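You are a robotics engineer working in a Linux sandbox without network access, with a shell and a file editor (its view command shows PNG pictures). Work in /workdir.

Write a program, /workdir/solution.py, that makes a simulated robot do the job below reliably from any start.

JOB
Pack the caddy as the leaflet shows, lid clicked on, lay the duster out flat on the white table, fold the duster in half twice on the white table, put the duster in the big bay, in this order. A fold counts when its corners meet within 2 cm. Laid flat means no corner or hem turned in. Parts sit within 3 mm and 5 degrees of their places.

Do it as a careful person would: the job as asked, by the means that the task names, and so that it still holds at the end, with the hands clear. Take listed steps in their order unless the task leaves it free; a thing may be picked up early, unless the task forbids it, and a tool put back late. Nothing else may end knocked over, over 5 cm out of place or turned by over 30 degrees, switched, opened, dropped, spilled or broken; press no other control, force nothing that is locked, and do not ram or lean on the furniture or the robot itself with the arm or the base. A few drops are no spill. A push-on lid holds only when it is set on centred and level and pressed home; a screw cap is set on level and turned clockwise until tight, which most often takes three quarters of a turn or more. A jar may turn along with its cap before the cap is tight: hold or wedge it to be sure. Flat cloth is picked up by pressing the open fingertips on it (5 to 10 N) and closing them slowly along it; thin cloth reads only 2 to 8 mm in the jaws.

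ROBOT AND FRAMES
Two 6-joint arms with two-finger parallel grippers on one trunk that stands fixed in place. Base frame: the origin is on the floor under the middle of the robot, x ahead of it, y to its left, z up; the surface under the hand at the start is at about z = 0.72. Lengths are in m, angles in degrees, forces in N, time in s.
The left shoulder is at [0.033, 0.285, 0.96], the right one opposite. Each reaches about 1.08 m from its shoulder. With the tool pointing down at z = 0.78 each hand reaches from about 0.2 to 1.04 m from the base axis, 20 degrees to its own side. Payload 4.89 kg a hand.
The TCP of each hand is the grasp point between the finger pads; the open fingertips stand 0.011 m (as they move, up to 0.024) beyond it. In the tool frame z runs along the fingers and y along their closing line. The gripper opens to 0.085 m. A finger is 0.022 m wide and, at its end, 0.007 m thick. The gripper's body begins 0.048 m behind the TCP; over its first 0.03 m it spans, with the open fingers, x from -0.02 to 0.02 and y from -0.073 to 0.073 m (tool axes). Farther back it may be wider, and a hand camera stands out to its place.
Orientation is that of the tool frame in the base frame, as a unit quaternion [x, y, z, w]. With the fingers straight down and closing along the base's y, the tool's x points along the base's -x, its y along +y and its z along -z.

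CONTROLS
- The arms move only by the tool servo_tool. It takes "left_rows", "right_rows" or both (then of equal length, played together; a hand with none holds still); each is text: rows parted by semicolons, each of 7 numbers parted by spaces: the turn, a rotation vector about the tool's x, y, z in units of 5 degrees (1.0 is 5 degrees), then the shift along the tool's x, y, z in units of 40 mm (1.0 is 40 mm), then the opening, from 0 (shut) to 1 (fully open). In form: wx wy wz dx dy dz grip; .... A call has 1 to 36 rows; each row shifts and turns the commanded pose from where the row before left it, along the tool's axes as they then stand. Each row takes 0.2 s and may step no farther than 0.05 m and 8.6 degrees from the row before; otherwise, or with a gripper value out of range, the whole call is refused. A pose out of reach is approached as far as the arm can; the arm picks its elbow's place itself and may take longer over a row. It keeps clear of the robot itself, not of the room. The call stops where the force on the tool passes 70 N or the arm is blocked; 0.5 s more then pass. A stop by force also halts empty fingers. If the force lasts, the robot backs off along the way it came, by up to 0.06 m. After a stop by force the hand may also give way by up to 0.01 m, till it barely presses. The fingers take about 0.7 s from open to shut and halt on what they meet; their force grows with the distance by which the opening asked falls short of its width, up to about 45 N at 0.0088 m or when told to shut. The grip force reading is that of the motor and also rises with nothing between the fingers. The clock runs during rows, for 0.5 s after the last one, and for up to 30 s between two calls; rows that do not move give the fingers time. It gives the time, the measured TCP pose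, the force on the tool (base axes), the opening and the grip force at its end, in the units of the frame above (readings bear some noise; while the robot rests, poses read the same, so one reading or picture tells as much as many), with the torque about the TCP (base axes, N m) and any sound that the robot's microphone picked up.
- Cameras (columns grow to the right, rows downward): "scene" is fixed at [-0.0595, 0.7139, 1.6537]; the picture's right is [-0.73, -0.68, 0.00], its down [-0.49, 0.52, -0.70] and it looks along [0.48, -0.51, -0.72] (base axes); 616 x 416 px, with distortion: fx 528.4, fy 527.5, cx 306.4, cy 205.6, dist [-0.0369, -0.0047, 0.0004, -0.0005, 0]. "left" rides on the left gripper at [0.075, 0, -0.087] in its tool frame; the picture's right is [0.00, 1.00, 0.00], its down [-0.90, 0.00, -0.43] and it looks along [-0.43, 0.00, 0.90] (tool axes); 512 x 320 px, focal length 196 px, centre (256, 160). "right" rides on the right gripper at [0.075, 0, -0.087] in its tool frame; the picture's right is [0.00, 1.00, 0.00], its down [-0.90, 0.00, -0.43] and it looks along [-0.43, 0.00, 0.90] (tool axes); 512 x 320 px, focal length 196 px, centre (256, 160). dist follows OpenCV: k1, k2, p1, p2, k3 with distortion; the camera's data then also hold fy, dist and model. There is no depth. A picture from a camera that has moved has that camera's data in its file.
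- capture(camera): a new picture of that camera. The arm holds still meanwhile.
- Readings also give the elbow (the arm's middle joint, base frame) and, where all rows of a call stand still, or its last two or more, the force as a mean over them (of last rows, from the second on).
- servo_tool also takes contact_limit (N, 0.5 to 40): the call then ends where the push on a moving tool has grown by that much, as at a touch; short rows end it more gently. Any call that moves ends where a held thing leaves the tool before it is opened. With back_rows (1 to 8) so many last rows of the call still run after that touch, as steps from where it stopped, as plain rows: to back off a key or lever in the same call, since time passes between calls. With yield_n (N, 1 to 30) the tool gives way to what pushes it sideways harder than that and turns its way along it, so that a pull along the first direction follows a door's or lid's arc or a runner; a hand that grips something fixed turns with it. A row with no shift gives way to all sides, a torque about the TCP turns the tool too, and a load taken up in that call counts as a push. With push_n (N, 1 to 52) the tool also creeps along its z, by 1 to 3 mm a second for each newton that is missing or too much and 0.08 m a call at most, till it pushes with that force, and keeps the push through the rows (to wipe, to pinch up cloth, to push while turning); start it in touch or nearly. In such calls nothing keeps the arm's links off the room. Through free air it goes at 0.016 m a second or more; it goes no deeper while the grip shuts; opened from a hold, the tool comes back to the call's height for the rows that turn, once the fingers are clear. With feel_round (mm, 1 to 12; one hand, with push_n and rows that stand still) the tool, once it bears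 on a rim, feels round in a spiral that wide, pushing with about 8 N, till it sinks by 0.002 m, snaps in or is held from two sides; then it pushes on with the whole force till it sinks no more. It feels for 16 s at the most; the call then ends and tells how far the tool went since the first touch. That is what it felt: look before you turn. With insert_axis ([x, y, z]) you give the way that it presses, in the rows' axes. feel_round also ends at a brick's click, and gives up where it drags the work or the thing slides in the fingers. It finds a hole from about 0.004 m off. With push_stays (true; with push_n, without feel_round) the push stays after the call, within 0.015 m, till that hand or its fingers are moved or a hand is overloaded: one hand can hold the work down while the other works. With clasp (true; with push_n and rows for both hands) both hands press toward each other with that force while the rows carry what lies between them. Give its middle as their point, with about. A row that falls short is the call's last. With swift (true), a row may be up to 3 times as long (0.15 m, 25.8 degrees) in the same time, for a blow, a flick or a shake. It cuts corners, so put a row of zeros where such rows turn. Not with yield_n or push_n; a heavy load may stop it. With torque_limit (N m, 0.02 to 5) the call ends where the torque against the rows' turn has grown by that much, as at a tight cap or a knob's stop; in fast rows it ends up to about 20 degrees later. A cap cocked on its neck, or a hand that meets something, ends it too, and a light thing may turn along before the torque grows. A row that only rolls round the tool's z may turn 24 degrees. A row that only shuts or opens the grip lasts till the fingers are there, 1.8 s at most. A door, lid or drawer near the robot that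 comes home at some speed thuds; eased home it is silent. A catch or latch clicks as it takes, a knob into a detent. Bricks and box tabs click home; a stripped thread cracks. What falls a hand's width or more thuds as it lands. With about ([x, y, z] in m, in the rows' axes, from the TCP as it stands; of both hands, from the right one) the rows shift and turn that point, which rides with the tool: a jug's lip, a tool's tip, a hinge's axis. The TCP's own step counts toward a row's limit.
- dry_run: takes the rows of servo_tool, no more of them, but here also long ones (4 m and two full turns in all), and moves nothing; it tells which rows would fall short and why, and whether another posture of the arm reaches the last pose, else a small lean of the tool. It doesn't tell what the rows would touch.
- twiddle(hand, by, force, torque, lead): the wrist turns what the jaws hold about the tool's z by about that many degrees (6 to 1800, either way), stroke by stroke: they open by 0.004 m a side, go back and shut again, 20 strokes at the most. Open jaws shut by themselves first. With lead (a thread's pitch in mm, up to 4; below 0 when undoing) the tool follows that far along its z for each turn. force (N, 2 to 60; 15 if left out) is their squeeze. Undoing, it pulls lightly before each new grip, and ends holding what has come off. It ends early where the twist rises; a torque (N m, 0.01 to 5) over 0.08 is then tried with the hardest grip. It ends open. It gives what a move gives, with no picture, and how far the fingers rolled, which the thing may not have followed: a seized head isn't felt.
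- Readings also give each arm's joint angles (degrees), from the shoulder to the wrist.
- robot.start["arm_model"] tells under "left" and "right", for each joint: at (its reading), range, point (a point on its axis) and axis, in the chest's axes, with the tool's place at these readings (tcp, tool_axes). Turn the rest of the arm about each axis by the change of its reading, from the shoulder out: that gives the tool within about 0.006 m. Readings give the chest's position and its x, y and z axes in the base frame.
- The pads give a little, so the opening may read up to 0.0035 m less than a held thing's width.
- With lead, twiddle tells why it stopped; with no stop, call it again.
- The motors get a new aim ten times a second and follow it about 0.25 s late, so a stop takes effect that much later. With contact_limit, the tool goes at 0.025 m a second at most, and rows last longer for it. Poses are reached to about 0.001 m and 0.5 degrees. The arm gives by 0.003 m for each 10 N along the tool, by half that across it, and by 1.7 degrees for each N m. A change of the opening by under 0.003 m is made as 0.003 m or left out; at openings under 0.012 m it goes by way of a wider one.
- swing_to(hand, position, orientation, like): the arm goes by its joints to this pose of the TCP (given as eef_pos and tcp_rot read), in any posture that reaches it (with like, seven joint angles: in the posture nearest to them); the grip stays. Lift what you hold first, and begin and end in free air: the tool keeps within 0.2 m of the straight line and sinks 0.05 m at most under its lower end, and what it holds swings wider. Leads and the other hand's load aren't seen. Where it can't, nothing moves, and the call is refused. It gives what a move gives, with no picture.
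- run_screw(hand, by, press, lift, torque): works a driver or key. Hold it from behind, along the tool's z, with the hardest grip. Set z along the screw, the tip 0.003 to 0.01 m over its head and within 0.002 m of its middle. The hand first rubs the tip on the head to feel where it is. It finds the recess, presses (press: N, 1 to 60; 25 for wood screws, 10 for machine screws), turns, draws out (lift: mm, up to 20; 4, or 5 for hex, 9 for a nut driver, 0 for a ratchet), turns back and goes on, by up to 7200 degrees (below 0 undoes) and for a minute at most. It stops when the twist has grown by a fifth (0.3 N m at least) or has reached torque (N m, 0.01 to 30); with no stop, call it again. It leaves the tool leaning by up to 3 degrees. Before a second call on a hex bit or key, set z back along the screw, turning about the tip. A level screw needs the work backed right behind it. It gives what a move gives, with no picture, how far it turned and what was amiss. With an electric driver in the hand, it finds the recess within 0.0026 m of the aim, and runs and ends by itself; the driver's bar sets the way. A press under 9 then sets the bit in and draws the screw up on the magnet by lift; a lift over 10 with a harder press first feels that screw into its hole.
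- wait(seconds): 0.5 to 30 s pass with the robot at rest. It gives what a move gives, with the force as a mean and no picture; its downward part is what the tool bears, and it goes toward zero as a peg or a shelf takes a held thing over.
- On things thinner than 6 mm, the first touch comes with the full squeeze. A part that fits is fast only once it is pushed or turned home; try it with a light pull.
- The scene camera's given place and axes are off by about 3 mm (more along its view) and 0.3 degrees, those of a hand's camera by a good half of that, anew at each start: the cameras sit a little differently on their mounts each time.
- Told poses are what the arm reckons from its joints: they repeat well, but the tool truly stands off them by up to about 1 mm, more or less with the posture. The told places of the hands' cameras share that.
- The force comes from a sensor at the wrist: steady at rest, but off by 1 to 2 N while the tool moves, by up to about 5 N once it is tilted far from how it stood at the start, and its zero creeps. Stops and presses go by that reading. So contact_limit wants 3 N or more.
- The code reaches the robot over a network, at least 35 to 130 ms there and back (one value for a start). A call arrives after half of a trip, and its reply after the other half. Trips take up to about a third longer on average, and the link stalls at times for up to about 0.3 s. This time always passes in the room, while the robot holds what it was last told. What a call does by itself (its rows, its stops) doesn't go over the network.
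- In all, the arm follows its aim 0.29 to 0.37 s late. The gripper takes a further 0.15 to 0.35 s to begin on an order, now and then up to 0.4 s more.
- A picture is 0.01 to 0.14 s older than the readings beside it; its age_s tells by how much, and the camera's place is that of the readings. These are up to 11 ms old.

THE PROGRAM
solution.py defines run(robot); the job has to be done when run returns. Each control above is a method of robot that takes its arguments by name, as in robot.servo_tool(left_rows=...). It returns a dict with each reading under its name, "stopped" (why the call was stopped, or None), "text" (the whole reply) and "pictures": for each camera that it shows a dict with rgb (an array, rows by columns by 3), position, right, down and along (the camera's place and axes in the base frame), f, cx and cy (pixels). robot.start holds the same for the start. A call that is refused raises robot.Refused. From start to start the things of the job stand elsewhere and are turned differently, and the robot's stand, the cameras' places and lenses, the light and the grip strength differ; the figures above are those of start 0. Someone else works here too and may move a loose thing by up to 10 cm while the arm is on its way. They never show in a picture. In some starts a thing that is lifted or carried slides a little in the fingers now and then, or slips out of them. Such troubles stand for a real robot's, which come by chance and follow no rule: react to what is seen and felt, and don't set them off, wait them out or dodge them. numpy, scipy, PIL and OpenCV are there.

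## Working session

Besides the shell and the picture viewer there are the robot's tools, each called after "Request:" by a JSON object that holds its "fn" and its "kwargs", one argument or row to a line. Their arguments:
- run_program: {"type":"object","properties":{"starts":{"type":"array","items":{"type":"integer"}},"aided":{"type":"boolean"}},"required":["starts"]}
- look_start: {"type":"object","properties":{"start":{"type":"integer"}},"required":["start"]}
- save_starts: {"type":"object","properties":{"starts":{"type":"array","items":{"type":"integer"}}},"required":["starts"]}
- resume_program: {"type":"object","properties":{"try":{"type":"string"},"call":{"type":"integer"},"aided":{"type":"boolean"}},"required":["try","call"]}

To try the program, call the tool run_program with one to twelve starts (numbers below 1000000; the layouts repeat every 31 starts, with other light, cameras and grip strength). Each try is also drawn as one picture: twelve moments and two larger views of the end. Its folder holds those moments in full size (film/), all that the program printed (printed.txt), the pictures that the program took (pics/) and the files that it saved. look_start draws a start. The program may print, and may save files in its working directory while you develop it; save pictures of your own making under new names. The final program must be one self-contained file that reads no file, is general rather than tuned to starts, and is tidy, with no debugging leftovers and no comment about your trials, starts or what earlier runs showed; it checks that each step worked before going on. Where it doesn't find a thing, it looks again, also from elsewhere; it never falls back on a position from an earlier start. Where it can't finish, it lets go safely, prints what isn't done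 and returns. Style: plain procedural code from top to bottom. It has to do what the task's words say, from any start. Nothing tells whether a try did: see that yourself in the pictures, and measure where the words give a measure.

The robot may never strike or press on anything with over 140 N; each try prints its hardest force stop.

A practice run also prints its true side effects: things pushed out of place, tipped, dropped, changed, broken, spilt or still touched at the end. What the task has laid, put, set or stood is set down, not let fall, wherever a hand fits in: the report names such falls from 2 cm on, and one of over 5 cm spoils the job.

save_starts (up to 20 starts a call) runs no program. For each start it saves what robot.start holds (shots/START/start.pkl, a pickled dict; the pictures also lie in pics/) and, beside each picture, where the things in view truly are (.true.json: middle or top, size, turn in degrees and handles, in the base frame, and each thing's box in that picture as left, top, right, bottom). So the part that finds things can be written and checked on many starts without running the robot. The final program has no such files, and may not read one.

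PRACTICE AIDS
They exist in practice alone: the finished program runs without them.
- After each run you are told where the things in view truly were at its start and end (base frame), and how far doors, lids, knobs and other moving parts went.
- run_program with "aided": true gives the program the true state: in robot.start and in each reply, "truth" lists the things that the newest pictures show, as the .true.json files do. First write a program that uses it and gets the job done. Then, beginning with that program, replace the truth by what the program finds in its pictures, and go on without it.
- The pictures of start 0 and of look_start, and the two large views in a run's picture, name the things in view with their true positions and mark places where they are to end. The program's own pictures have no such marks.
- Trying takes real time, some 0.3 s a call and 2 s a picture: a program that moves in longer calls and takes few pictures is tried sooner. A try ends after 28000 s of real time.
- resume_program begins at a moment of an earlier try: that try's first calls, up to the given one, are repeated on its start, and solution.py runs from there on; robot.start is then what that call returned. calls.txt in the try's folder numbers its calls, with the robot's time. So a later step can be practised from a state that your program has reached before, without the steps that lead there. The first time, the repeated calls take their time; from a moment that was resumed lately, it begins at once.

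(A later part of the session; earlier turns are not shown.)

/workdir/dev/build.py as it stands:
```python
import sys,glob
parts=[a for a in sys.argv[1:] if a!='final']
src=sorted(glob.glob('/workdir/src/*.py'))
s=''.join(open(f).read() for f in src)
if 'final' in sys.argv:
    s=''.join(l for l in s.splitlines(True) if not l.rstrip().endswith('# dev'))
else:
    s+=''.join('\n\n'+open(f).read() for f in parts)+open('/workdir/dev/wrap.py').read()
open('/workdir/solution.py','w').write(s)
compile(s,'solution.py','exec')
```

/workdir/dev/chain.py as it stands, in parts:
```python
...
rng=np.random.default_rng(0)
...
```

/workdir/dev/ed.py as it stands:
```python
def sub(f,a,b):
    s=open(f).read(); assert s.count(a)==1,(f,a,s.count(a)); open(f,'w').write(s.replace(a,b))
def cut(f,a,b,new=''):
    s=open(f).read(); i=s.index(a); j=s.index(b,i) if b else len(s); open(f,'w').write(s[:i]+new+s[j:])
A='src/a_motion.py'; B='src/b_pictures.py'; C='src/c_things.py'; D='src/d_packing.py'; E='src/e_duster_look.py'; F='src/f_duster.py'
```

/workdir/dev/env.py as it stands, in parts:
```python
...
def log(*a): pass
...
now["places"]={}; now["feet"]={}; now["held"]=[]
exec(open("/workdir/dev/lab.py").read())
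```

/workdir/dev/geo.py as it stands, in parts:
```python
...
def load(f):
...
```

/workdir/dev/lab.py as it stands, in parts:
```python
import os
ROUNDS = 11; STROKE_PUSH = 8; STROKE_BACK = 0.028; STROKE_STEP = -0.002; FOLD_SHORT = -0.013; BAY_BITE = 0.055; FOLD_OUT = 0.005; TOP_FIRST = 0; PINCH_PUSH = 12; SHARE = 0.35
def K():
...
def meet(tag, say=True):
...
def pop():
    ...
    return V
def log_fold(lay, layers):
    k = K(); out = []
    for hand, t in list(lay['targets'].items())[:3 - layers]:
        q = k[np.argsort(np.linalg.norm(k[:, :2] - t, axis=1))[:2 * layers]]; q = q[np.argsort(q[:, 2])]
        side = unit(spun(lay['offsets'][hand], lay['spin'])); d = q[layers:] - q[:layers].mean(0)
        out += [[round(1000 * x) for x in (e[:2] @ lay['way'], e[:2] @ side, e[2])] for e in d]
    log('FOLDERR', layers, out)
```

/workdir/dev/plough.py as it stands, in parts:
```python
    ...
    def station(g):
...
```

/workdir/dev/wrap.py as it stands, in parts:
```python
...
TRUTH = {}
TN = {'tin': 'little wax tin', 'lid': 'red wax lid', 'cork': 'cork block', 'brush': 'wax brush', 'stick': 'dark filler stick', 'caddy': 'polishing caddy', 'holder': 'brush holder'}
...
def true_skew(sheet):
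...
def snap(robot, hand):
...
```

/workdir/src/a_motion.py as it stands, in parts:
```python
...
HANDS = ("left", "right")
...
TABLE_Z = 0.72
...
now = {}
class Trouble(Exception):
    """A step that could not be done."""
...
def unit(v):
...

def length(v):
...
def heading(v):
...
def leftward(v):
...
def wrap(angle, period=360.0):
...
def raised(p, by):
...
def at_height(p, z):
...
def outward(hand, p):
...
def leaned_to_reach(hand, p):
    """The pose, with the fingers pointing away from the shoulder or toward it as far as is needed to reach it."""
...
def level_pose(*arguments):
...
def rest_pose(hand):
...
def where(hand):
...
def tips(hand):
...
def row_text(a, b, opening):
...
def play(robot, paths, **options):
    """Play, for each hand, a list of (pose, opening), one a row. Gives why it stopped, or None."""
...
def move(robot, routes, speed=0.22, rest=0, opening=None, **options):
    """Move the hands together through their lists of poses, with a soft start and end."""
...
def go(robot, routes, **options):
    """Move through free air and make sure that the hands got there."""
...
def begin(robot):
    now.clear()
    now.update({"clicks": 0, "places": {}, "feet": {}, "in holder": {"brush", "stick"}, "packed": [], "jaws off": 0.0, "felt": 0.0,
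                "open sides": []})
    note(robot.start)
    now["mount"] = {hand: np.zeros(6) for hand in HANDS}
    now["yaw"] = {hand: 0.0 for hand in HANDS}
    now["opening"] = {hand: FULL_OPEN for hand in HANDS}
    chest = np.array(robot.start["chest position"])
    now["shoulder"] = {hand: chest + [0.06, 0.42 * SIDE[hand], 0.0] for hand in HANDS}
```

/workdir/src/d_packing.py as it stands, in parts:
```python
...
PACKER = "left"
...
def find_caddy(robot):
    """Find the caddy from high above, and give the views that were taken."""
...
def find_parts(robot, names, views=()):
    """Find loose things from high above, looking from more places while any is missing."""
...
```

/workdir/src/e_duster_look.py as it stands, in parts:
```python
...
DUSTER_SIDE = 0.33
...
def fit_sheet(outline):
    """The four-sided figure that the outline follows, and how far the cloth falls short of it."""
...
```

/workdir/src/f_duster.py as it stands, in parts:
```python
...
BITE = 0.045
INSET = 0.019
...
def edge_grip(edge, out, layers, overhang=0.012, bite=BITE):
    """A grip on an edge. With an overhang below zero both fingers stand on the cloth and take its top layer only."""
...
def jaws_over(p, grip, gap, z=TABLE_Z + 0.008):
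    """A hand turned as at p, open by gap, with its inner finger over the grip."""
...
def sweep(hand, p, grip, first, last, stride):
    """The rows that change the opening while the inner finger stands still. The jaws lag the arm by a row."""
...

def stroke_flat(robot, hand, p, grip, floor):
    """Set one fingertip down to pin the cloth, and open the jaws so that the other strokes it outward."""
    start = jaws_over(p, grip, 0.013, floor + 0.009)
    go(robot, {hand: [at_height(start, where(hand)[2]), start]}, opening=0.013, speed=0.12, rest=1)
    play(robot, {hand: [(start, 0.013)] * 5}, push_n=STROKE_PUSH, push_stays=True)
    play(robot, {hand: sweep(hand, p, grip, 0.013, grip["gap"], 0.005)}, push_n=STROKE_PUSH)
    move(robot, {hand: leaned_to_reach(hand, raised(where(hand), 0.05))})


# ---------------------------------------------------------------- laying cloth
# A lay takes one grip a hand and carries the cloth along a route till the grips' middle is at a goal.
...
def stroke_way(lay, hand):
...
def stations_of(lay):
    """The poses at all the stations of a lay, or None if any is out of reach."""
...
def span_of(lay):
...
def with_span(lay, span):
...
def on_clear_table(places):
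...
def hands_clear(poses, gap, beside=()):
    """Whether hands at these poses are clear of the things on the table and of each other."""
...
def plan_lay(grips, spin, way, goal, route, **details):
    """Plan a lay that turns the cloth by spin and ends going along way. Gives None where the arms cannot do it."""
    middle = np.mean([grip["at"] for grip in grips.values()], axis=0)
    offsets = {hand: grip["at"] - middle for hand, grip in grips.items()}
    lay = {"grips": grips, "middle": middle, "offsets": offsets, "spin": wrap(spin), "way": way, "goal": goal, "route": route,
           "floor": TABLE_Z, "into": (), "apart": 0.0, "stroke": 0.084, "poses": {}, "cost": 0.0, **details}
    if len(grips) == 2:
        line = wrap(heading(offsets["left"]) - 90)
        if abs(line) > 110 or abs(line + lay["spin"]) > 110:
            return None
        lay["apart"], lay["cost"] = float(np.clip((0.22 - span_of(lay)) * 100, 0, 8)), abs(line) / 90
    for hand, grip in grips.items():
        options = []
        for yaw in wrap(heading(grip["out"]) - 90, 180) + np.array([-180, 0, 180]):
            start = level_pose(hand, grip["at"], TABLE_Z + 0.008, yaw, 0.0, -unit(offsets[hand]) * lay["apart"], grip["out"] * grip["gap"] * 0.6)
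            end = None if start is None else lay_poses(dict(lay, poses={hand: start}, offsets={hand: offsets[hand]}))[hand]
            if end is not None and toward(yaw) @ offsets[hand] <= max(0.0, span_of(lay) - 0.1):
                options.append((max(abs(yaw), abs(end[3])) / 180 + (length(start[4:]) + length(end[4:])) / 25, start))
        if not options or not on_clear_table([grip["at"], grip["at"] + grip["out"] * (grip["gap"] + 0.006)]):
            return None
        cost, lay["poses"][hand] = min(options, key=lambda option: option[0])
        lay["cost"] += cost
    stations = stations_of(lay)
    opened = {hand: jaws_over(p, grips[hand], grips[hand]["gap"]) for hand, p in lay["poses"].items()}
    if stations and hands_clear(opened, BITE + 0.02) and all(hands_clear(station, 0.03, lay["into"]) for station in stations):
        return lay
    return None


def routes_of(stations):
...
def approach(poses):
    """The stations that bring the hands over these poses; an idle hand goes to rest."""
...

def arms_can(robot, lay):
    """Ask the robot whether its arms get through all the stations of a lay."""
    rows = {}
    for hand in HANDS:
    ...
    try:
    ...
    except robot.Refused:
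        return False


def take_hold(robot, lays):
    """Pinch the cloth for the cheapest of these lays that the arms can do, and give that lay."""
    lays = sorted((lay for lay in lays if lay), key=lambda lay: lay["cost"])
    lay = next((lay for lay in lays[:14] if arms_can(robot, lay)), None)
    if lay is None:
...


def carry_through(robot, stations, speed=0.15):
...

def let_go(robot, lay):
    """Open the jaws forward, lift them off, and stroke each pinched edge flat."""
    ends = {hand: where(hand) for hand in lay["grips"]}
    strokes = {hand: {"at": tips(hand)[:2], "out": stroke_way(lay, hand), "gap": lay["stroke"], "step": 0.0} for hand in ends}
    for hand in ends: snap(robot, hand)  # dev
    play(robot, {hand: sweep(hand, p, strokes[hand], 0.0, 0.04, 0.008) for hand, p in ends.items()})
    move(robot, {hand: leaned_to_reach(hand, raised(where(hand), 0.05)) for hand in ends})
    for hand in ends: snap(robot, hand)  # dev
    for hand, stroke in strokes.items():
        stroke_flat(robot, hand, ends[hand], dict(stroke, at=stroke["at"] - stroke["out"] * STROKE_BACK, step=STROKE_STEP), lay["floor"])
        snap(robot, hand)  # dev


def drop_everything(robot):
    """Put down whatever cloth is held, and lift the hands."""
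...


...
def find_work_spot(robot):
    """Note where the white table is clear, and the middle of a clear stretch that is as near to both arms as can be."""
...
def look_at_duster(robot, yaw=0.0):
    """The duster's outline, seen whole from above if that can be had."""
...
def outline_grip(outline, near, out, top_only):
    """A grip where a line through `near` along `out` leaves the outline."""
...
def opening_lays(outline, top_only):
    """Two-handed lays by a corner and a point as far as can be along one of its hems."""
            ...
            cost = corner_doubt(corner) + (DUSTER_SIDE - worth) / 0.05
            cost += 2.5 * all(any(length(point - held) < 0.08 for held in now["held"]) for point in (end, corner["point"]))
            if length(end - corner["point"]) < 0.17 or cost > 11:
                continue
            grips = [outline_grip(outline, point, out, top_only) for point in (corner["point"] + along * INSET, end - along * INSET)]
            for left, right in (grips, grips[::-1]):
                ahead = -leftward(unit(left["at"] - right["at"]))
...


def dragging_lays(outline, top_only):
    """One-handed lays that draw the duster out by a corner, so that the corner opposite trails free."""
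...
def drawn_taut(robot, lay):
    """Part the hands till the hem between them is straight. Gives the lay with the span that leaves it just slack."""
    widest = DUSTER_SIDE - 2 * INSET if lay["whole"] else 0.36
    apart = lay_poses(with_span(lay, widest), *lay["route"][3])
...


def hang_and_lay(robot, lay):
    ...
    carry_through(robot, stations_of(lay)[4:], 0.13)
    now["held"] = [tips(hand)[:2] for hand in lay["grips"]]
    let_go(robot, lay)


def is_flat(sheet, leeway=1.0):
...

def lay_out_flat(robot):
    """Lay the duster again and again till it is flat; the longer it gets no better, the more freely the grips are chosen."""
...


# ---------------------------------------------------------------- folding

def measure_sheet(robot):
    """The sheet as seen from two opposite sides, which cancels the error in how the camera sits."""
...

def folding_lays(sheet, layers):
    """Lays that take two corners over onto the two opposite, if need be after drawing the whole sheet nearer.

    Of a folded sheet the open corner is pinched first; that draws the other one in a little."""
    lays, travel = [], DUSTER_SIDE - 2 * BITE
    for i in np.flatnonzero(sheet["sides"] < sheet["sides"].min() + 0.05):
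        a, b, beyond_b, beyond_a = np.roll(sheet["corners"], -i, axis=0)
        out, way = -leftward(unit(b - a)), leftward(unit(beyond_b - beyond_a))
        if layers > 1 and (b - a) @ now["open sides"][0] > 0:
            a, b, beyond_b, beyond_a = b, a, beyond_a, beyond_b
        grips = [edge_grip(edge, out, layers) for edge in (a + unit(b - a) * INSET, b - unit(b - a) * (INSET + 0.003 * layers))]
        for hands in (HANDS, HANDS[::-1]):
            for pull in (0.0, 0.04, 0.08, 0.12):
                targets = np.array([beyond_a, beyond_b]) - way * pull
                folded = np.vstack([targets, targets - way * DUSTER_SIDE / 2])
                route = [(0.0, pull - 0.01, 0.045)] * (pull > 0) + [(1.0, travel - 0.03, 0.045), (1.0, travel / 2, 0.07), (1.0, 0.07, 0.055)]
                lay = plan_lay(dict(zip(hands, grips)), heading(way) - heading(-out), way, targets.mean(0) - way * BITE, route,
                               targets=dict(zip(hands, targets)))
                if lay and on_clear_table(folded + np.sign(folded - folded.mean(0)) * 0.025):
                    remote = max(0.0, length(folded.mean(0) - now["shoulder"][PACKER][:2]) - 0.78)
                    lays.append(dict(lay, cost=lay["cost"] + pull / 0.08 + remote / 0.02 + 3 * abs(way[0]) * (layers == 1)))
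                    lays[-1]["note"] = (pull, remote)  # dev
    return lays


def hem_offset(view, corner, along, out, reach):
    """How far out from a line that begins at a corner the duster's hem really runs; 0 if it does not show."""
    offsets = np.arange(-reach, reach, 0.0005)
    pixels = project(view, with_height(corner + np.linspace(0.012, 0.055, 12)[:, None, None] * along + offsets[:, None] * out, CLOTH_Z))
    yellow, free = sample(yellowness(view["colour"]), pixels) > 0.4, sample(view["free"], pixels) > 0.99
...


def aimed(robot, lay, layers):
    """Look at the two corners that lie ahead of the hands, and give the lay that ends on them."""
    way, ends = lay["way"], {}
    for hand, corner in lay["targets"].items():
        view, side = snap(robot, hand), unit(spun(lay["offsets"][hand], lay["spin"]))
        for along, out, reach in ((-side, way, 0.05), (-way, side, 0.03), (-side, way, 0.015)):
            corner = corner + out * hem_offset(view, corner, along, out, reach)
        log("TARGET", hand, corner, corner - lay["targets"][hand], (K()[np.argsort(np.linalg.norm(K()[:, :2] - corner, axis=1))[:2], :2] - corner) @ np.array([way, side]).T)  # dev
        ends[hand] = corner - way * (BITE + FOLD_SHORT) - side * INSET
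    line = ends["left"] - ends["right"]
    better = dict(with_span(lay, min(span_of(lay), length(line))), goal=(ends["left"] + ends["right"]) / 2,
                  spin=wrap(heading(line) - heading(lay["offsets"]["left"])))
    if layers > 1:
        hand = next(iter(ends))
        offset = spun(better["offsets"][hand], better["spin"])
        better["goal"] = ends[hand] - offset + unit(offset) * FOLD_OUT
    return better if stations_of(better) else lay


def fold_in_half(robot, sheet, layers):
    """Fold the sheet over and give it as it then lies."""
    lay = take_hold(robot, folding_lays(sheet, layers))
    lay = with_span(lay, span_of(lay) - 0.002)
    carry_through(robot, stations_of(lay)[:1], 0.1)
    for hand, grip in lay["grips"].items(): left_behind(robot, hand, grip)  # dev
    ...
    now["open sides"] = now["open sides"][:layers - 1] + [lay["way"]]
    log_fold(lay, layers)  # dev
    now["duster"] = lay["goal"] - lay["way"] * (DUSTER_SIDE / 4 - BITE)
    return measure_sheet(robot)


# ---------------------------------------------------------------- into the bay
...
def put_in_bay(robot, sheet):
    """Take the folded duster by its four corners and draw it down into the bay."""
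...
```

```bash
cd /workdir; cp src/f_duster.py dev/f_047.py; cat > /tmp/e.py <<'E'
import sys; sys.path.insert(0,'dev')
from ed import *
# stroking anywhere
cut(F,'def stroke_flat(','# ---------------------------------------------------------------- laying cloth','''def stroke_flat(robot, hand, p, stroke, floor=TABLE_Z):
    """Set one fingertip down to pin the cloth, and open the jaws so that the other strokes it outward."""
    start = jaws_over(p, stroke, 0.013, floor + 0.009)
    go(robot, {hand: [leaned_to_reach(hand, at_height(start, where(hand)[2])), raised(start, 0.025), start]}, opening=0.013, speed=0.15, rest=1)
    play(robot, {hand: [(start, 0.013)] * 5}, push_n=STROKE_PUSH, push_stays=True)
    play(robot, {hand: sweep(hand, p, stroke, 0.013, stroke["gap"], 0.005)}, push_n=STROKE_PUSH)
    move(robot, {hand: leaned_to_reach(hand, raised(where(hand), 0.05))})
    snap(robot, hand)  # dev


def stroke_over(place, out, gap=0.084):
    """A stroke whose moving finger sets out just behind a place."""
    return {"at": place - out * STROKE_BACK, "out": out, "gap": gap, "step": STROKE_STEP}


def stroke_with_either(robot, stroke):
    """Make a stroke with the hand that can best do it, the other out of its way. Tells whether one could."""
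    options = []
    for hand in HANDS:
        for yaw in wrap(heading(stroke["out"]) - 90, 180) + np.array([-180, 0, 180]):
            p = level_pose(hand, stroke["at"], TABLE_Z + 0.008, yaw, 0.0, (0.0, 0.0), stroke["out"] * 0.05)
            if p is not None and hands_clear({hand: jaws_over(p, stroke, stroke["gap"])}, stroke["gap"]):
                options.append((abs(yaw) / 180 + length(p[4:]) / 20 + length(p[:3] - where(hand)[:3]), hand, p))
    for _, hand, p in sorted(options, key=lambda option: option[0]):
        stations = approach({hand: p})
        if arms_can(robot, stations + [{hand: p}]):
            go(robot, routes_of(stations))
            stroke_flat(robot, hand, p, stroke)
            return True
    return False


''')
cut(F,'def arms_can(','def take_hold(','''def arms_can(robot, stations):
    """Ask the robot whether its arms get through these stations."""
    rows = {}
    for hand in HANDS:
        route = [station.get(hand, rest_pose(hand)) for station in stations]
        route = [where(hand)] + [p for a, b in zip(route, route[1:]) for p in (a, (a + b) / 2)] + route[-1:]
        rows[hand + "_rows"] = ";".join(row_text(a, b, 0.04) for a, b in zip(route, route[1:]))
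    try:
        return "fall short" not in robot.dry_run(**rows)["text"]
    except robot.Refused:
        return False


''')
sub(F,'if arms_can(robot, lay)), None)','if arms_can(robot, approach(lay["poses"]) + [lay["poses"]] + stations_of(lay))), None)')
cut(F,'def let_go(','def drop_everything(','''def let_go(robot, lay):
    """Open the jaws forward, lift them off, and stroke each pinched edge flat."""
    ends = {hand: where(hand) for hand in lay["grips"]}
    places = {hand: {"at": tips(hand)[:2], "out": stroke_way(lay, hand), "step": 0.0} for hand in ends}
    for hand in ends: snap(robot, hand)  # dev
    play(robot, {hand: sweep(hand, p, places[hand], 0.0, 0.04, 0.008) for hand, p in ends.items()})
    move(robot, {hand: leaned_to_reach(hand, raised(where(hand), 0.05)) for hand in ends})
    snap(robot, hand)  # dev
    for hand, place in places.items():
        stroke_flat(robot, hand, ends[hand], stroke_over(place["at"], place["out"], lay["stroke"]), lay["floor"])


''')
sub(F,'''float(np.clip((0.22 - span_of(lay)) * 100, 0, 8))''','''float(np.interp(span_of(lay), [0.07, 0.14, 0.22], [17, 8, 0]))''')
sub(F,'''            grips = [outline_grip(outline, point, out, top_only) for point in (corner["point"] + along * INSET, end - along * INSET)]
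''','''            inset = FLAT_INSET if whole else INSET
            grips = [outline_grip(outline, point, out, top_only) for point in (corner["point"] + along * inset, end - along * inset)]
''')
sub(F,'''any(length(point - held) < 0.08 for held in now["held"])''','''any(length(point - held) < 0.13 for held in now["held"])''')
sub(F,'DUSTER_SIDE - 2 * INSET if lay["whole"]','DUSTER_SIDE - 2 * FLAT_INSET if lay["whole"]')
cut(F,'def lay_out_flat(','# ---------------------------------------------------------------- folding','''def turned_in(sheet):
    """The places where the outline falls short of the whole square: each with the way out and by how much."""
    corners, outline, places = sheet["corners"], sheet["outline"], []
    for i, (a, b) in enumerate(zip(corners, np.roll(corners, -1, axis=0))):
        out, short = -leftward(unit(b - a)), DUSTER_SIDE - sheet["sides"][[i - 1, i - 3]]
        for share in (0.08, 0.28, 0.5, 0.72, 0.92):
            point = a + share * (b - a)
            near = outline[np.abs((outline - point) @ leftward(out)) < 0.01]
            gap = -((near - point) @ out).max(initial=-0.1)
            places.append((point - out * gap, out, gap + short @ [1 - share, share]))
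        if sheet["corner gaps"][i] > 0.009:
            places.append((a - unit(a - sheet["middle"]) * sheet["corner gaps"][i], unit(a - sheet["middle"]), sheet["corner gaps"][i]))
    return [place for place in places if 0.008 < place[2] < 0.07]


def smooth_out(robot, sheet):
    """Stroke outward where a hem or corner seems turned in, till the sheet is flat or that helps no more. Gives the sheet."""
    tried, idle = [], 0
    while not is_flat(sheet) and idle < 3 and len(tried) < 7:
        options = []
        for edge, out, depth in turned_in(sheet):
            if all(length(edge - other) > 0.06 or out @ way < 0.9 for other, way in tried):
                held = any((edge - place) @ out < 0.08 and out @ now["last way"] > 0.5 for place in now["held"])
                options.append((depth * (1 + held * (idle < 2)), edge, out, depth))
        if not options:
            break
        _, edge, out, depth = max(options, key=lambda option: option[0])
        tried.append((edge, out))
        log("IRON", edge, out, depth)  # dev
        before = sheet["area"]
        if stroke_with_either(robot, stroke_over(edge - out * (min(depth, 0.05) - 0.004), out)):
            sheet = fit_sheet(look_at_duster(robot))
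            log_sheet(sheet)  # dev
        idle = 0 if sheet["area"] > before + 0.0004 else idle + 1
    return sheet


def lay_out_flat(robot):
    """Lay the duster again and again till it is flat; the longer it gets no better, the more freely the grips are chosen."""
    chance, best, stalled, dragged, now["held"] = np.random.default_rng(0), 0.0, 0, False, []
    for count in range(ROUNDS):
        try:
            sheet = fit_sheet(look_at_duster(robot))
            log_sheet(sheet)  # dev
            if sheet["area"] > 0.8 * DUSTER_SIDE ** 2:
                sheet = smooth_out(robot, sheet)
            if is_flat(sheet):
                return
            stalled = 0 if sheet["area"] > best + 0.004 else stalled + 1
            best = max(best - 0.002, sheet["area"])
            top_only, dearer = stalled % 2 == 1 and sheet["area"] < 0.08, 20 if dragged else 8 - min(stalled, 2)
            lays = opening_lays(sheet["outline"], top_only)
            lays += [dict(lay, cost=lay["cost"] + dearer) for lay in dragging_lays(sheet["outline"], top_only)]
            lay = take_hold(robot, [dict(lay, cost=lay["cost"] + chance.uniform(0, min(stalled, 4))) for lay in lays])
            dragged = len(lay["grips"]) == 1
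            hang_and_lay(robot, lay)
        except Trouble as trouble:
            log("TROUBLE", trouble)  # dev
            drop_everything(robot)
    raise Trouble("the duster would not lie flat")


''')
sub(F,'''    now["held"] = [tips(hand)[:2] for hand in lay["grips"]]
''','''    now["held"], now["last way"] = [tips(hand)[:2] for hand in lay["grips"]], lay["way"]
''')
cut(F,'def folding_lays(','def hem_offset(','''def folding_lays(sheet, layers):
    """Lays that take one edge over onto the edge opposite, if need be after drawing the whole sheet nearer.

    The grips keep away from the corners, which would stay creased. Of a folded sheet the open side comes first."""
    lays, travel = [], DUSTER_SIDE - 2 * BITE
    for i in np.flatnonzero(sheet["sides"] < sheet["sides"].min() + 0.05):
        a, b, beyond_b, beyond_a = np.roll(sheet["corners"], -i, axis=0)
        out, way = -leftward(unit(b - a)), leftward(unit(beyond_b - beyond_a))
        if layers > 1 and (b - a) @ now["open sides"][0] > 0:
            a, b, beyond_b, beyond_a = b, a, beyond_a, beyond_b
        insets = (FOLD_INSET, length(b - a) - FOLD_INSET) if layers == 1 else SECOND_INSETS
        grips = [edge_grip(a + unit(b - a) * inset, out, layers) for inset in insets]
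        for hands in (HANDS, HANDS[::-1]):
            for pull in (0.0, 0.04, 0.08, 0.12):
                targets = np.array([beyond_a, beyond_b]) - way * pull
                folded = np.vstack([targets, targets - way * DUSTER_SIDE / 2])
                route = [(0.0, pull - 0.01, 0.045)] * (pull > 0) + [(1.0, travel - 0.03, 0.045), (1.0, travel / 2, 0.07), (1.0, 0.07, 0.055)]
                goal = targets[0] + unit(beyond_b - beyond_a) * np.mean(insets) - way * BITE
                lay = plan_lay(dict(zip(hands, grips)), heading(way) - heading(-out), way, goal, route,
                               targets=targets, edge=b - a, inset=np.mean(insets))
                if lay and on_clear_table(folded + np.sign(folded - folded.mean(0)) * 0.025):
                    remote = max(0.0, length(folded.mean(0) - now["shoulder"][PACKER][:2]) - 0.78)
                    creased = out @ now["last way"] > 0.7
                    lays.append(dict(lay, cost=lay["cost"] + pull / 0.08 + remote / 0.02 + 3 * abs(way[0]) * (layers == 1) + 2 * creased))
                    lays[-1]["note"] = (pull, remote, creased)  # dev
    return lays


''')
cut(F,'def aimed(','def fold_in_half(','''def aimed(robot, lay, layers):
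    """Look at the two corners that lie ahead of the hands, and give the lay that ends on them."""
    way, views, corners = lay["way"], [snap(robot, hand) for hand in lay["grips"]], []
    for view, corner, other in zip((views[0], views[-1]), lay["targets"], lay["targets"][::-1]):
        side, expected = unit(corner - other), corner
        for along, out, reach in ((-side, way, 0.05), (-way, side, 0.03), (-side, way, 0.015)):
            corner = corner + out * hem_offset(view, corner, along, out, reach)
        log("TARGET", corner, corner - expected, (K()[np.argsort(np.linalg.norm(K()[:, :2] - corner, axis=1))[:2], :2] - corner) @ np.array([way, side]).T)  # dev
        corners.append(corner)
    along = unit(corners[1] - corners[0])
    goal = (np.mean(corners, axis=0) if layers == 1 else corners[0] + along * (lay["inset"] - FOLD_OUT)) - way * (BITE + FOLD_SHORT)
    better = dict(lay, goal=goal, spin=wrap(heading(along) - heading(lay["edge"])), targets=np.array(corners))
    return better if stations_of(better) else lay


''')
sub(F,'''    lay = with_span(lay, span_of(lay) - 0.002)
    carry_through(robot, stations_of(lay)[:1], 0.1)''','''    lay = with_span(lay, max(0.0, span_of(lay) - 0.002))
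    carry_through(robot, stations_of(lay)[:1], 0.1)''')
sub(F,'''    log_fold(lay, layers)  # dev
''','''    log_fold(lay, layers)  # dev
    for corner, other in zip(lay["targets"][:3 - layers], lay["targets"][::-1]):
        stroke_with_either(robot, stroke_over(corner + unit(other - corner) * 0.02 - lay["way"] * 0.03, lay["way"]))
    log_fold(lay, layers)  # dev
''')
sub(A,'''"open sides": []})''','''"open sides": [], "last way": np.zeros(2)})''')
cut('dev/lab.py','def log_fold(',None,'''def log_fold(lay, layers):
    k = K(); out = []
    for t, o in list(zip(lay['targets'], lay['targets'][::-1]))[:3 - layers]:
        q = k[np.argsort(np.linalg.norm(k[:, :2] - t, axis=1))[:2 * layers]]; q = q[np.argsort(q[:, 2])]
        side = unit(t - o); d = q[layers:] - q[:layers].mean(0)
        out += [[round(1000 * x) for x in (e[:2] @ lay['way'], e[:2] @ side, e[2])] for e in d]
    log('FOLDERR', layers, out)
def log_sheet(sheet):
    log("SHEET", sheet["area"] / DUSTER_SIDE ** 2, sheet["sides"], sheet["corner gaps"], sheet["hem gaps"], true_skew(sheet), np.round(K()[:, 2] * 1000 - 720))
def no_packing(robot):
    c = TRUTH['polishing caddy']; t = TRUTH['white table']['top']
    now['places']['caddy'] = np.array([t[0] - 0.109, t[1] + 0.27, 0.0])
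    for n in ('holder', 'tin', 'lid', 'cork'):
        q = TRUTH.get(TN[n])
        if q: now['places'][n] = np.array([*q.get('middle', q.get('top'))[:2], q.get('turn', 0.0) or 0.0]); now['feet'][n] = TABLE_Z
''')
sub('dev/lab.py','TOP_FIRST = 0;','FLAT_INSET = 0.07; FOLD_INSET = 0.07; SECOND_INSETS = (0.055, 0.138);')
sub('dev/lab.py','STROKE_BACK = 0.028','STROKE_BACK = 0.034')
E
python3 /tmp/e.py; python3 - <<'E'
import json
d=json.load(open('/workdir/shots/3/pics/000_scene.true.json')) if __import__('os').path.exists('/workdir/shots/3/pics/000_scene.true.json') else None
import glob
f=glob.glob('/workdir/shots/3/**/*scene*.true.json',recursive=True)[0]
for t in (json.load(open(f)) if isinstance(json.load(open(f)),list) else json.load(open(f))['things']): print(t)
E
cat dev/env.py dev/chain.py dev/vc.py dev/vs.py
```

```text
{'name': 'little wax tin', 'centre': [0.571, 0.244, 0.736], 'size': [0.052, 0.052, 0.033], 'yaw': -88.0, 'tilt': 0, 'foot_top_z': [0.72, 0.753], 'box': [386, 256, 411, 282]}
{'name': 'cork block', 'centre': [0.653, 0.251, 0.735], 'size': [0.035, 0.05, 0.03], 'yaw': 77.0, 'tilt': 0, 'foot_top_z': [0.72, 0.75], 'box': [355, 244, 380, 269]}
{'name': 'dark filler stick', 'centre': [0.884, 0.192, 0.755], 'size': [0.014, 0.014, 0.06], 'yaw': -56.0, 'tilt': 0, 'foot_top_z': [0.725, 0.785], 'box': [303, 191, 309, 208]}
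{'name': 'wax brush', 'centre': [0.843, 0.164, 0.767], 'size': [0.019, 0.019, 0.084], 'yaw': -56.0, 'tilt': 0, 'foot_top_z': [0.725, 0.809], 'box': [321, 185, 329, 209]}
{'name': 'red wax lid', 'centre': [0.675, 0.168, 0.725], 'size': [0.054, 0.053, 0.011], 'yaw': 48.0, 'tilt': 0, 'foot_top_z': [0.72, 0.731], 'box': [367, 229, 387, 246]}
{'name': 'duster', 'centre': [0.675, -0.049, 0.745], 'corners': [[0.725, -0.161, 0.721], [0.76, -0.107, 0.726], [0.594, 0.073, 0.725], [0.574, 0.031, 0.728]], 'top_z': 0.795, 'own_corners': [[0.736, -0.051, 0.721], [0.725, -0.161, 0.721], [0.719, -0.049, 0.765], [0.594, 0.073, 0.725]], 'lies_open': 0.18, 'box': [402, 167, 441, 231]}
{'name': 'white table', 'top': [0.817, 0.14, 0.72], 'size': [1.19, 0.608], 'yaw': -90.0}
{'name': 'big bay', 'top': [0.744, 0.41, 0.725], 'size': [0.198, 0.216], 'yaw': -90.0}
{'name': 'polishing caddy', 'centre': [0.708, 0.41, 0.734], 'size': [0.212, 0.302, 0.028], 'yaw': -90.0, 'tilt': 0, 'foot_top_z': [0.72, 0.748], 'box': [226, 229, 391, 355]}
{'name': 'brush holder', 'centre': [0.864, 0.178, 0.73], 'size': [0.044, 0.09, 0.02], 'yaw': -56.0, 'tilt': 0, 'foot_top_z': [0.72, 0.74], 'box': [298, 201, 332, 218]}
import glob,pickle,sys,json,os
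sys.path.insert(0,'/workdir/dev')
from mont import mont
def log(*a): pass
for f in sorted(glob.glob('/workdir/src/*.py')): exec(compile(open(f).read(),f,'exec'))
now['shoulder']={h:np.array([0.06,0.42*SIDE[h],0.96]) for h in HANDS}
def views(run):
    V=pickle.load(open(run+'/views.pkl','rb'))
    for v in V:
        v['rgb']=cv2.imdecode(v['png'],1); v['free']=gripper_free(v); v['colour']=balanced(v)
    return V
def runs(n): return sorted(glob.glob('/workdir/runs/%03d_*'%n),key=lambda d:(len(d),d))
def show(colour):
    return np.ascontiguousarray(np.clip(colour[::-1,::-1,::-1]*200,0,255).astype(np.uint8))
def px(grid,p):
    c=(np.asarray(p)[:2]-grid['low'])/grid['cell']
    return (int(round(grid['shape'][1]-1-c[1])),int(round(grid['shape'][0]-1-c[0])))
now["places"]={}; now["feet"]={}; now["held"]=[]
exec(open("/workdir/dev/lab.py").read())
from env import *
import time
rng=np.random.default_rng(0)
def sheet_of(c):
    c=np.array(c); c=c if signed_area(c)>0 else c[::-1]
    return {'corners':c,'sides':np.linalg.norm(np.roll(c,-1,0)-c,axis=1)}
def folded(l):
    t=np.array([l['targets'][h] for h in HANDS]); return sheet_of([t[0],t[1],t[1]-l['way']*0.165,t[0]-l['way']*0.165])
def txt(l): return 'way %4.0f pull %.2f cost %4.1f leans %s'%(heading(l['way']),l.get('note',[0])[0],l['cost'],[int(length(p[4:])) for p in list(l['poses'].values())+list(lay_poses(l).values())])
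for tx,ty,hx,hy in ((.517,-.06,.01,.1),(.617,-.06,.03,.1),(.667,-.01,.02,.03),(.717,-.06,-.04,.12),(.767,-.01,-.01,.08),(.767,.14,-.08,.06),(.817,-.06,0,.04),(.817,-.01,0,.04),(.817,.14,.05,.04),(.867,.04,.01,.1),(.867,.04,.01,.04)):
    caddy=np.array([tx-.109,ty+.27,0.]); now['packed']=list(PARTS); now['places']={}; note_caddy(caddy); now['feet']={n:PARTS[n]['rest'] for n in PARTS}; now['places']['holder']=np.array([tx+hx,ty+hy,10.])
    grid=make_grid([tx-.304,ty-.595],[tx+.304,ty+.14],0.005); P=grid_places(grid); now['clear']=(grid,~((abs(P[...,0]-tx-hx)<.05)&(abs(P[...,1]-ty-hy)<.03)))
    spot=np.array([max(.47,tx-.304+.21),ty+hy-.03-.22]); now['spot']=spot; t0=time.time()
    s=sheet_of(spot+np.array([[-1,-1],[1,-1],[1,1],[-1,1]])*.165+rng.normal(0,.003,(4,2))); out='%.3f %.2f '%(tx,ty)
    now['open sides']=[]
    for n in (1,2):
        L=folding_lays(s,n)
        if not L: out+=' NO FOLD'; break
        l=min(L,key=lambda l:l['cost']); out+=' | (%d) '%len(L)+txt(l); s=folded(l); now['open sides'].append(l['way'])
    else:
        class X(Exception): pass
        def take_hold(r,lays): raise X([l for l in lays if l])
        try: exec('put_in_bay(None,s)',{**globals()}) if 0 else None
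        except X as e: pass
        import env; env.take_hold=take_hold
        try: env.put_in_bay(None,s)
        except X as e: L=e.args[0]; out+=' | (%d) '%len(L)+(txt(min(L,key=lambda l:l['cost'])) if L else '')
    print(out,'%.1fs'%(time.time()-t0))
from env import *
# cloth views of a run: vc.py run [scale] [starts...]
n=int(sys.argv[1]); sc=float(sys.argv[2]) if len(sys.argv)>2 else 0.4
rows=[]
for d in runs(n):
    if len(sys.argv)>3 and d.split('start')[1] not in sys.argv[3:]: continue
    ims=[]; V=views(d)
    for i,v in enumerate(V):
        if 'duster' not in v['truth'] or 'look_at_duster' not in v['who']: continue
        if i+1<len(V) and 'look_at_duster' in V[i+1]['who'] and V[i+1]['call']-v['call']<=3 and 'lay' not in v: continue
        t=v['truth']['duster']; c=np.array(t['centre'][:2]); g=make_grid(c-[0.21,0.23],c+[0.21,0.23],0.001)
        im=show(from_above(v,g,CLOTH_Z)[0])
        for k in t['own_corners']: cv2.circle(im,px(g,k),6,(0,0,255) if k[2]<0.7235 else (255,0,255),2)
        if 'lay' in v:
            for h,gr in v['lay']['grips'].items(): cv2.line(im,px(g,gr['at']),px(g,gr['at']+gr['out']*gr['gap']),(255,0,0) if h=='left' else (0,120,0),4)
            cv2.putText(im,'%s'%heading(v['lay']['way']).__round__(),(2,410),0,0.9,(0,0,0),2)
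        cv2.putText(im,'%s.%d %.2f'%(d.split('start')[1],i,t['lies_open']),(2,24),0,0.9,(0,0,0),2)
        ims.append(im)
    if ims: rows.append(ims)
w=min(int(3.3/sc),max(map(len,rows))); rows=[r[k:k+w] for r in rows for k in range(0,len(r),w)]
mont([r[i] if i<len(r) else np.zeros_like(rows[0][0]) for r in rows for i in range(w)],'/workdir/view/a.png',w,sc)
from env import *
# vs.py run start first last [scale]: raw close-ups
V=views('/workdir/runs/%03d_start%s'%(int(sys.argv[1]),sys.argv[2])); ims=[]
sel=[i for a in sys.argv[3].split(',') for i in range(int(a.split('-')[0]),int(a.split('-')[-1])+1)]
for i in sel:
    v=V[i]; im=np.ascontiguousarray(v['rgb'][40:300,76:436,::-1]); 
    for k in v['truth']['duster']['own_corners']: cv2.circle(im,tuple(np.round(project(v,np.array(k))-[76,40]).astype(int).tolist()),3,(0,0,255),1)
    cv2.putText(im,'%d %s %s'%(i,v['hand'],v['who'][0]),(2,14),0,0.5,(0,0,255),1); ims.append(im)
mont(ims,'/workdir/view/a.png',4,float(sys.argv[4]) if len(sys.argv)>4 else 1.0)
```

```bash
cd /workdir; cat > /tmp/e.py <<'E'
import sys; sys.path.insert(0,'dev')
from ed import *
cut('dev/lab.py','def no_packing(',None,'''def no_packing(robot):
    find_parts(robot, ("holder", "cork", "tin", "lid"), find_caddy(robot))
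    for n in ('brush', 'stick'): now['places'].pop(n)
''')
sub('dev/chain.py',"t=np.array([l['targets'][h] for h in HANDS])","t=l['targets']")
sub('dev/chain.py',"now['open sides']=[]","now['open sides']=[]; now['last way']=np.array([1.0,0])")
sub('dev/sm',"""    elif w[0]=='TROUBLE'""","""    elif w[0]=='IRON': o.append('i%d'%(float(w[-1])*1000))
    elif w[0]=='TROUBLE'""")
sub('dev/sm',"""max(a[2])*1000) if ar>.9 else ''))""","""max(a[2])*1000) if ar>.955 else ''))""")
sub('dev/sm',"""a[-1] if w[1]!='flat' else w[-2]))""","""a[-1] if w[1]!='flat' else ''.join(w[8:12])))""")
E
python3 /tmp/e.py; cat > dev/x4.py <<'E'
def run(robot):
    global ROUNDS, FLAT_INSET, FOLD_INSET, SECOND_INSETS
    begin(robot)
    seed = int(robot.start['pictures']['scene']['rgb'].astype(int).sum()); rng = np.random.default_rng(seed)
    ROUNDS = 11; FLAT_INSET = FOLD_INSET = float(rng.choice([0.05, 0.08])); SECOND_INSETS = [(0.055, 0.138), (0.07,)][rng.integers(2)]
    log('PARAMS', FLAT_INSET, len(SECOND_INSETS))
    no_packing(robot)
    find_work_spot(robot)
    try: lay_out_flat(robot)
    except Trouble as t: log('TROUBLE', t)
    sheet = measure_sheet(robot); meet('flat', False)
    if sheet['area'] < 0.1: return
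    sheet = fold_in_half(robot, sheet, 1); meet('fold1', False)
    sheet = fold_in_half(robot, sheet, 2); meet('fold2', False)
    put_in_bay(robot, sheet); meet('bay')
E
cd dev; python3 chain.py; sed -i 's/SECOND_INSETS = (0.055, 0.138);/SECOND_INSETS = (0.07,);/' lab.py; python3 chain.py | cut -c70-; sed -i 's/SECOND_INSETS = (0.07,);/SECOND_INSETS = (0.055, 0.138);/' lab.py
```

```text
Traceback (most recent call last):
  File "/workdir/dev/chain.py", line 26, in <module>
    try: env.put_in_bay(None,s)
         ~~~~~~~~~~~~~~^^^^^^^^
  File "/workdir/src/f_duster.py", line 553, in put_in_bay
    grip = edge_grip(tip, unit(tip - sheet["middle"]), 2, bite=BAY_BITE)
                                     ~~~~~^^^^^^^^^^
KeyError: 'middle'
Traceback (most recent call last):
  File "/workdir/dev/chain.py", line 26, in <module>
    try: env.put_in_bay(None,s)
         ~~~~~~~~~~~~~~^^^^^^^^
  File "/workdir/src/f_duster.py", line 553, in put_in_bay
    grip = edge_grip(tip, unit(tip - sheet["middle"]), 2, bite=BAY_BITE)
                                     ~~~~~^^^^^^^^^^
KeyError: 'middle'
```

```bash
cd /workdir/dev; sed -i "s/return {'corners':c,/return {'corners':c,'middle':c.mean(0),/" chain.py; python3 chain.py; sed -i 's/SECOND_INSETS = (0.055, 0.138);/SECOND_INSETS = (0.07,);/' lab.py; python3 chain.py | cut -c70-; sed -i 's/SECOND_INSETS = (0.07,);/SECOND_INSETS = (0.055, 0.138);/' lab.py
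```

```text
0.517 -0.06  | (15) way   90 pull 0.00 cost  2.8 leans [2, 12, 2, 2] | (8) way   -0 pull 0.00 cost  3.5 leans [15, 15, 15, 15] | (4) way   45 pull 0.00 cost  0.3 leans [0, 0] 0.6s
0.617 -0.06  | (15) way   90 pull 0.00 cost  3.2 leans [2, 22, 2, 2] | (7) way    0 pull 0.00 cost  3.5 leans [15, 15, 15, 15] | (4) way  135 pull 0.00 cost  0.2 leans [0, 0] 0.5s
0.667 -0.01  | (11) way  -89 pull 0.12 cost  4.8 leans [2, 2, 2, 2] | (8) way    1 pull 0.12 cost  5.0 leans [15, 15, 15, 15] | (4) way -135 pull 0.00 cost  0.3 leans [0, 0] 0.3s
0.717 -0.06  | (11) way  -91 pull 0.12 cost  5.2 leans [2, 2, 2, 2] | (8) way   -1 pull 0.12 cost  5.0 leans [15, 15, 15, 15] | (4) way  -45 pull 0.00 cost  0.2 leans [0, 0] 0.3s
0.767 -0.01  | (10) way  -90 pull 0.12 cost  7.0 leans [3, 3, 11, 3] | (8) way  180 pull 0.00 cost  5.5 leans [15, 15, 15, 15] | (3) way -135 pull 0.00 cost  0.3 leans [0, 0] 0.3s
0.767 0.14  | (16) way   89 pull 0.00 cost  2.9 leans [2, 12, 2, 2] | (8) way   -1 pull 0.04 cost  4.0 leans [15, 15, 15, 15] | (4) way   45 pull 0.00 cost  0.3 leans [0, 0] 0.3s
0.817 -0.06  | (3) way    0 pull 0.12 cost 13.7 leans [3, 3, 3, 3] NO FOLD 0.2s
0.817 -0.01  | (8) way   -0 pull 0.12 cost 11.8 leans [3, 3, 3, 3] NO FOLD 0.3s
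0.817 0.14  | (15) way   89 pull 0.00 cost  3.7 leans [2, 32, 2, 2] | (8) way   -1 pull 0.08 cost  4.5 leans [15, 15, 15, 15] | (4) way   45 pull 0.00 cost  0.3 leans [0, 0] 0.4s
0.867 0.04  | (9) way -180 pull 0.00 cost  9.7 leans [2, 32, 2, 2] | (1) way  -90 pull 0.08 cost  7.2 leans [15, 15, 15, 0] | (4) way  -45 pull 0.00 cost  0.2 leans [0, 0] 0.4s
0.867 0.04  | (3) way    0 pull 0.12 cost 11.7 leans [2, 2, 2, 2] NO FOLD 0.2s
| (16) way   -0 pull 0.00 cost  0.5 leans [0, 0] | (4) way   45 pull 0.00 cost  0.3 leans [0, 0] 0.6s
| (16) way    0 pull 0.00 cost  0.5 leans [0, 0] | (4) way  135 pull 0.00 cost  0.2 leans [0, 0] 0.6s
 (16) way    1 pull 0.12 cost  2.0 leans [0, 0] | (4) way -135 pull 0.00 cost  0.3 leans [0, 0] 0.5s
 (16) way   -1 pull 0.12 cost  2.0 leans [0, 0] | (4) way  -45 pull 0.00 cost  0.2 leans [0, 0] 0.5s
| (16) way  180 pull 0.00 cost  2.5 leans [0, 0] | (3) way -135 pull 0.00 cost  0.3 leans [0, 0] 0.5s
 (16) way   -1 pull 0.04 cost  1.0 leans [0, 0] | (4) way   45 pull 0.00 cost  0.3 leans [0, 0] 0.5s
(10) way   90 pull 0.00 cost  4.6 leans [0, 0] | (4) way   45 pull 0.00 cost  0.2 leans [0, 0] 0.4s
(11) way   90 pull 0.00 cost  2.9 leans [0, 0] | (4) way   45 pull 0.00 cost  0.3 leans [0, 0] 0.5s
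 (16) way   -1 pull 0.08 cost  1.6 leans [0, 0] | (4) way   45 pull 0.00 cost  0.3 leans [0, 0] 0.6s
(16) way   90 pull 0.00 cost  0.0 leans [0, 0] | (4) way   45 pull 0.00 cost  0.3 leans [0, 0] 0.6s
11) way   90 pull 0.00 cost  3.1 leans [0, 0] | (4) way   45 pull 0.00 cost  0.2 leans [0, 0] 0.5s
```

```bash
cd /workdir; python3 dev/build.py dev/lab.py dev/x4.py
```

```text
(no output)
```

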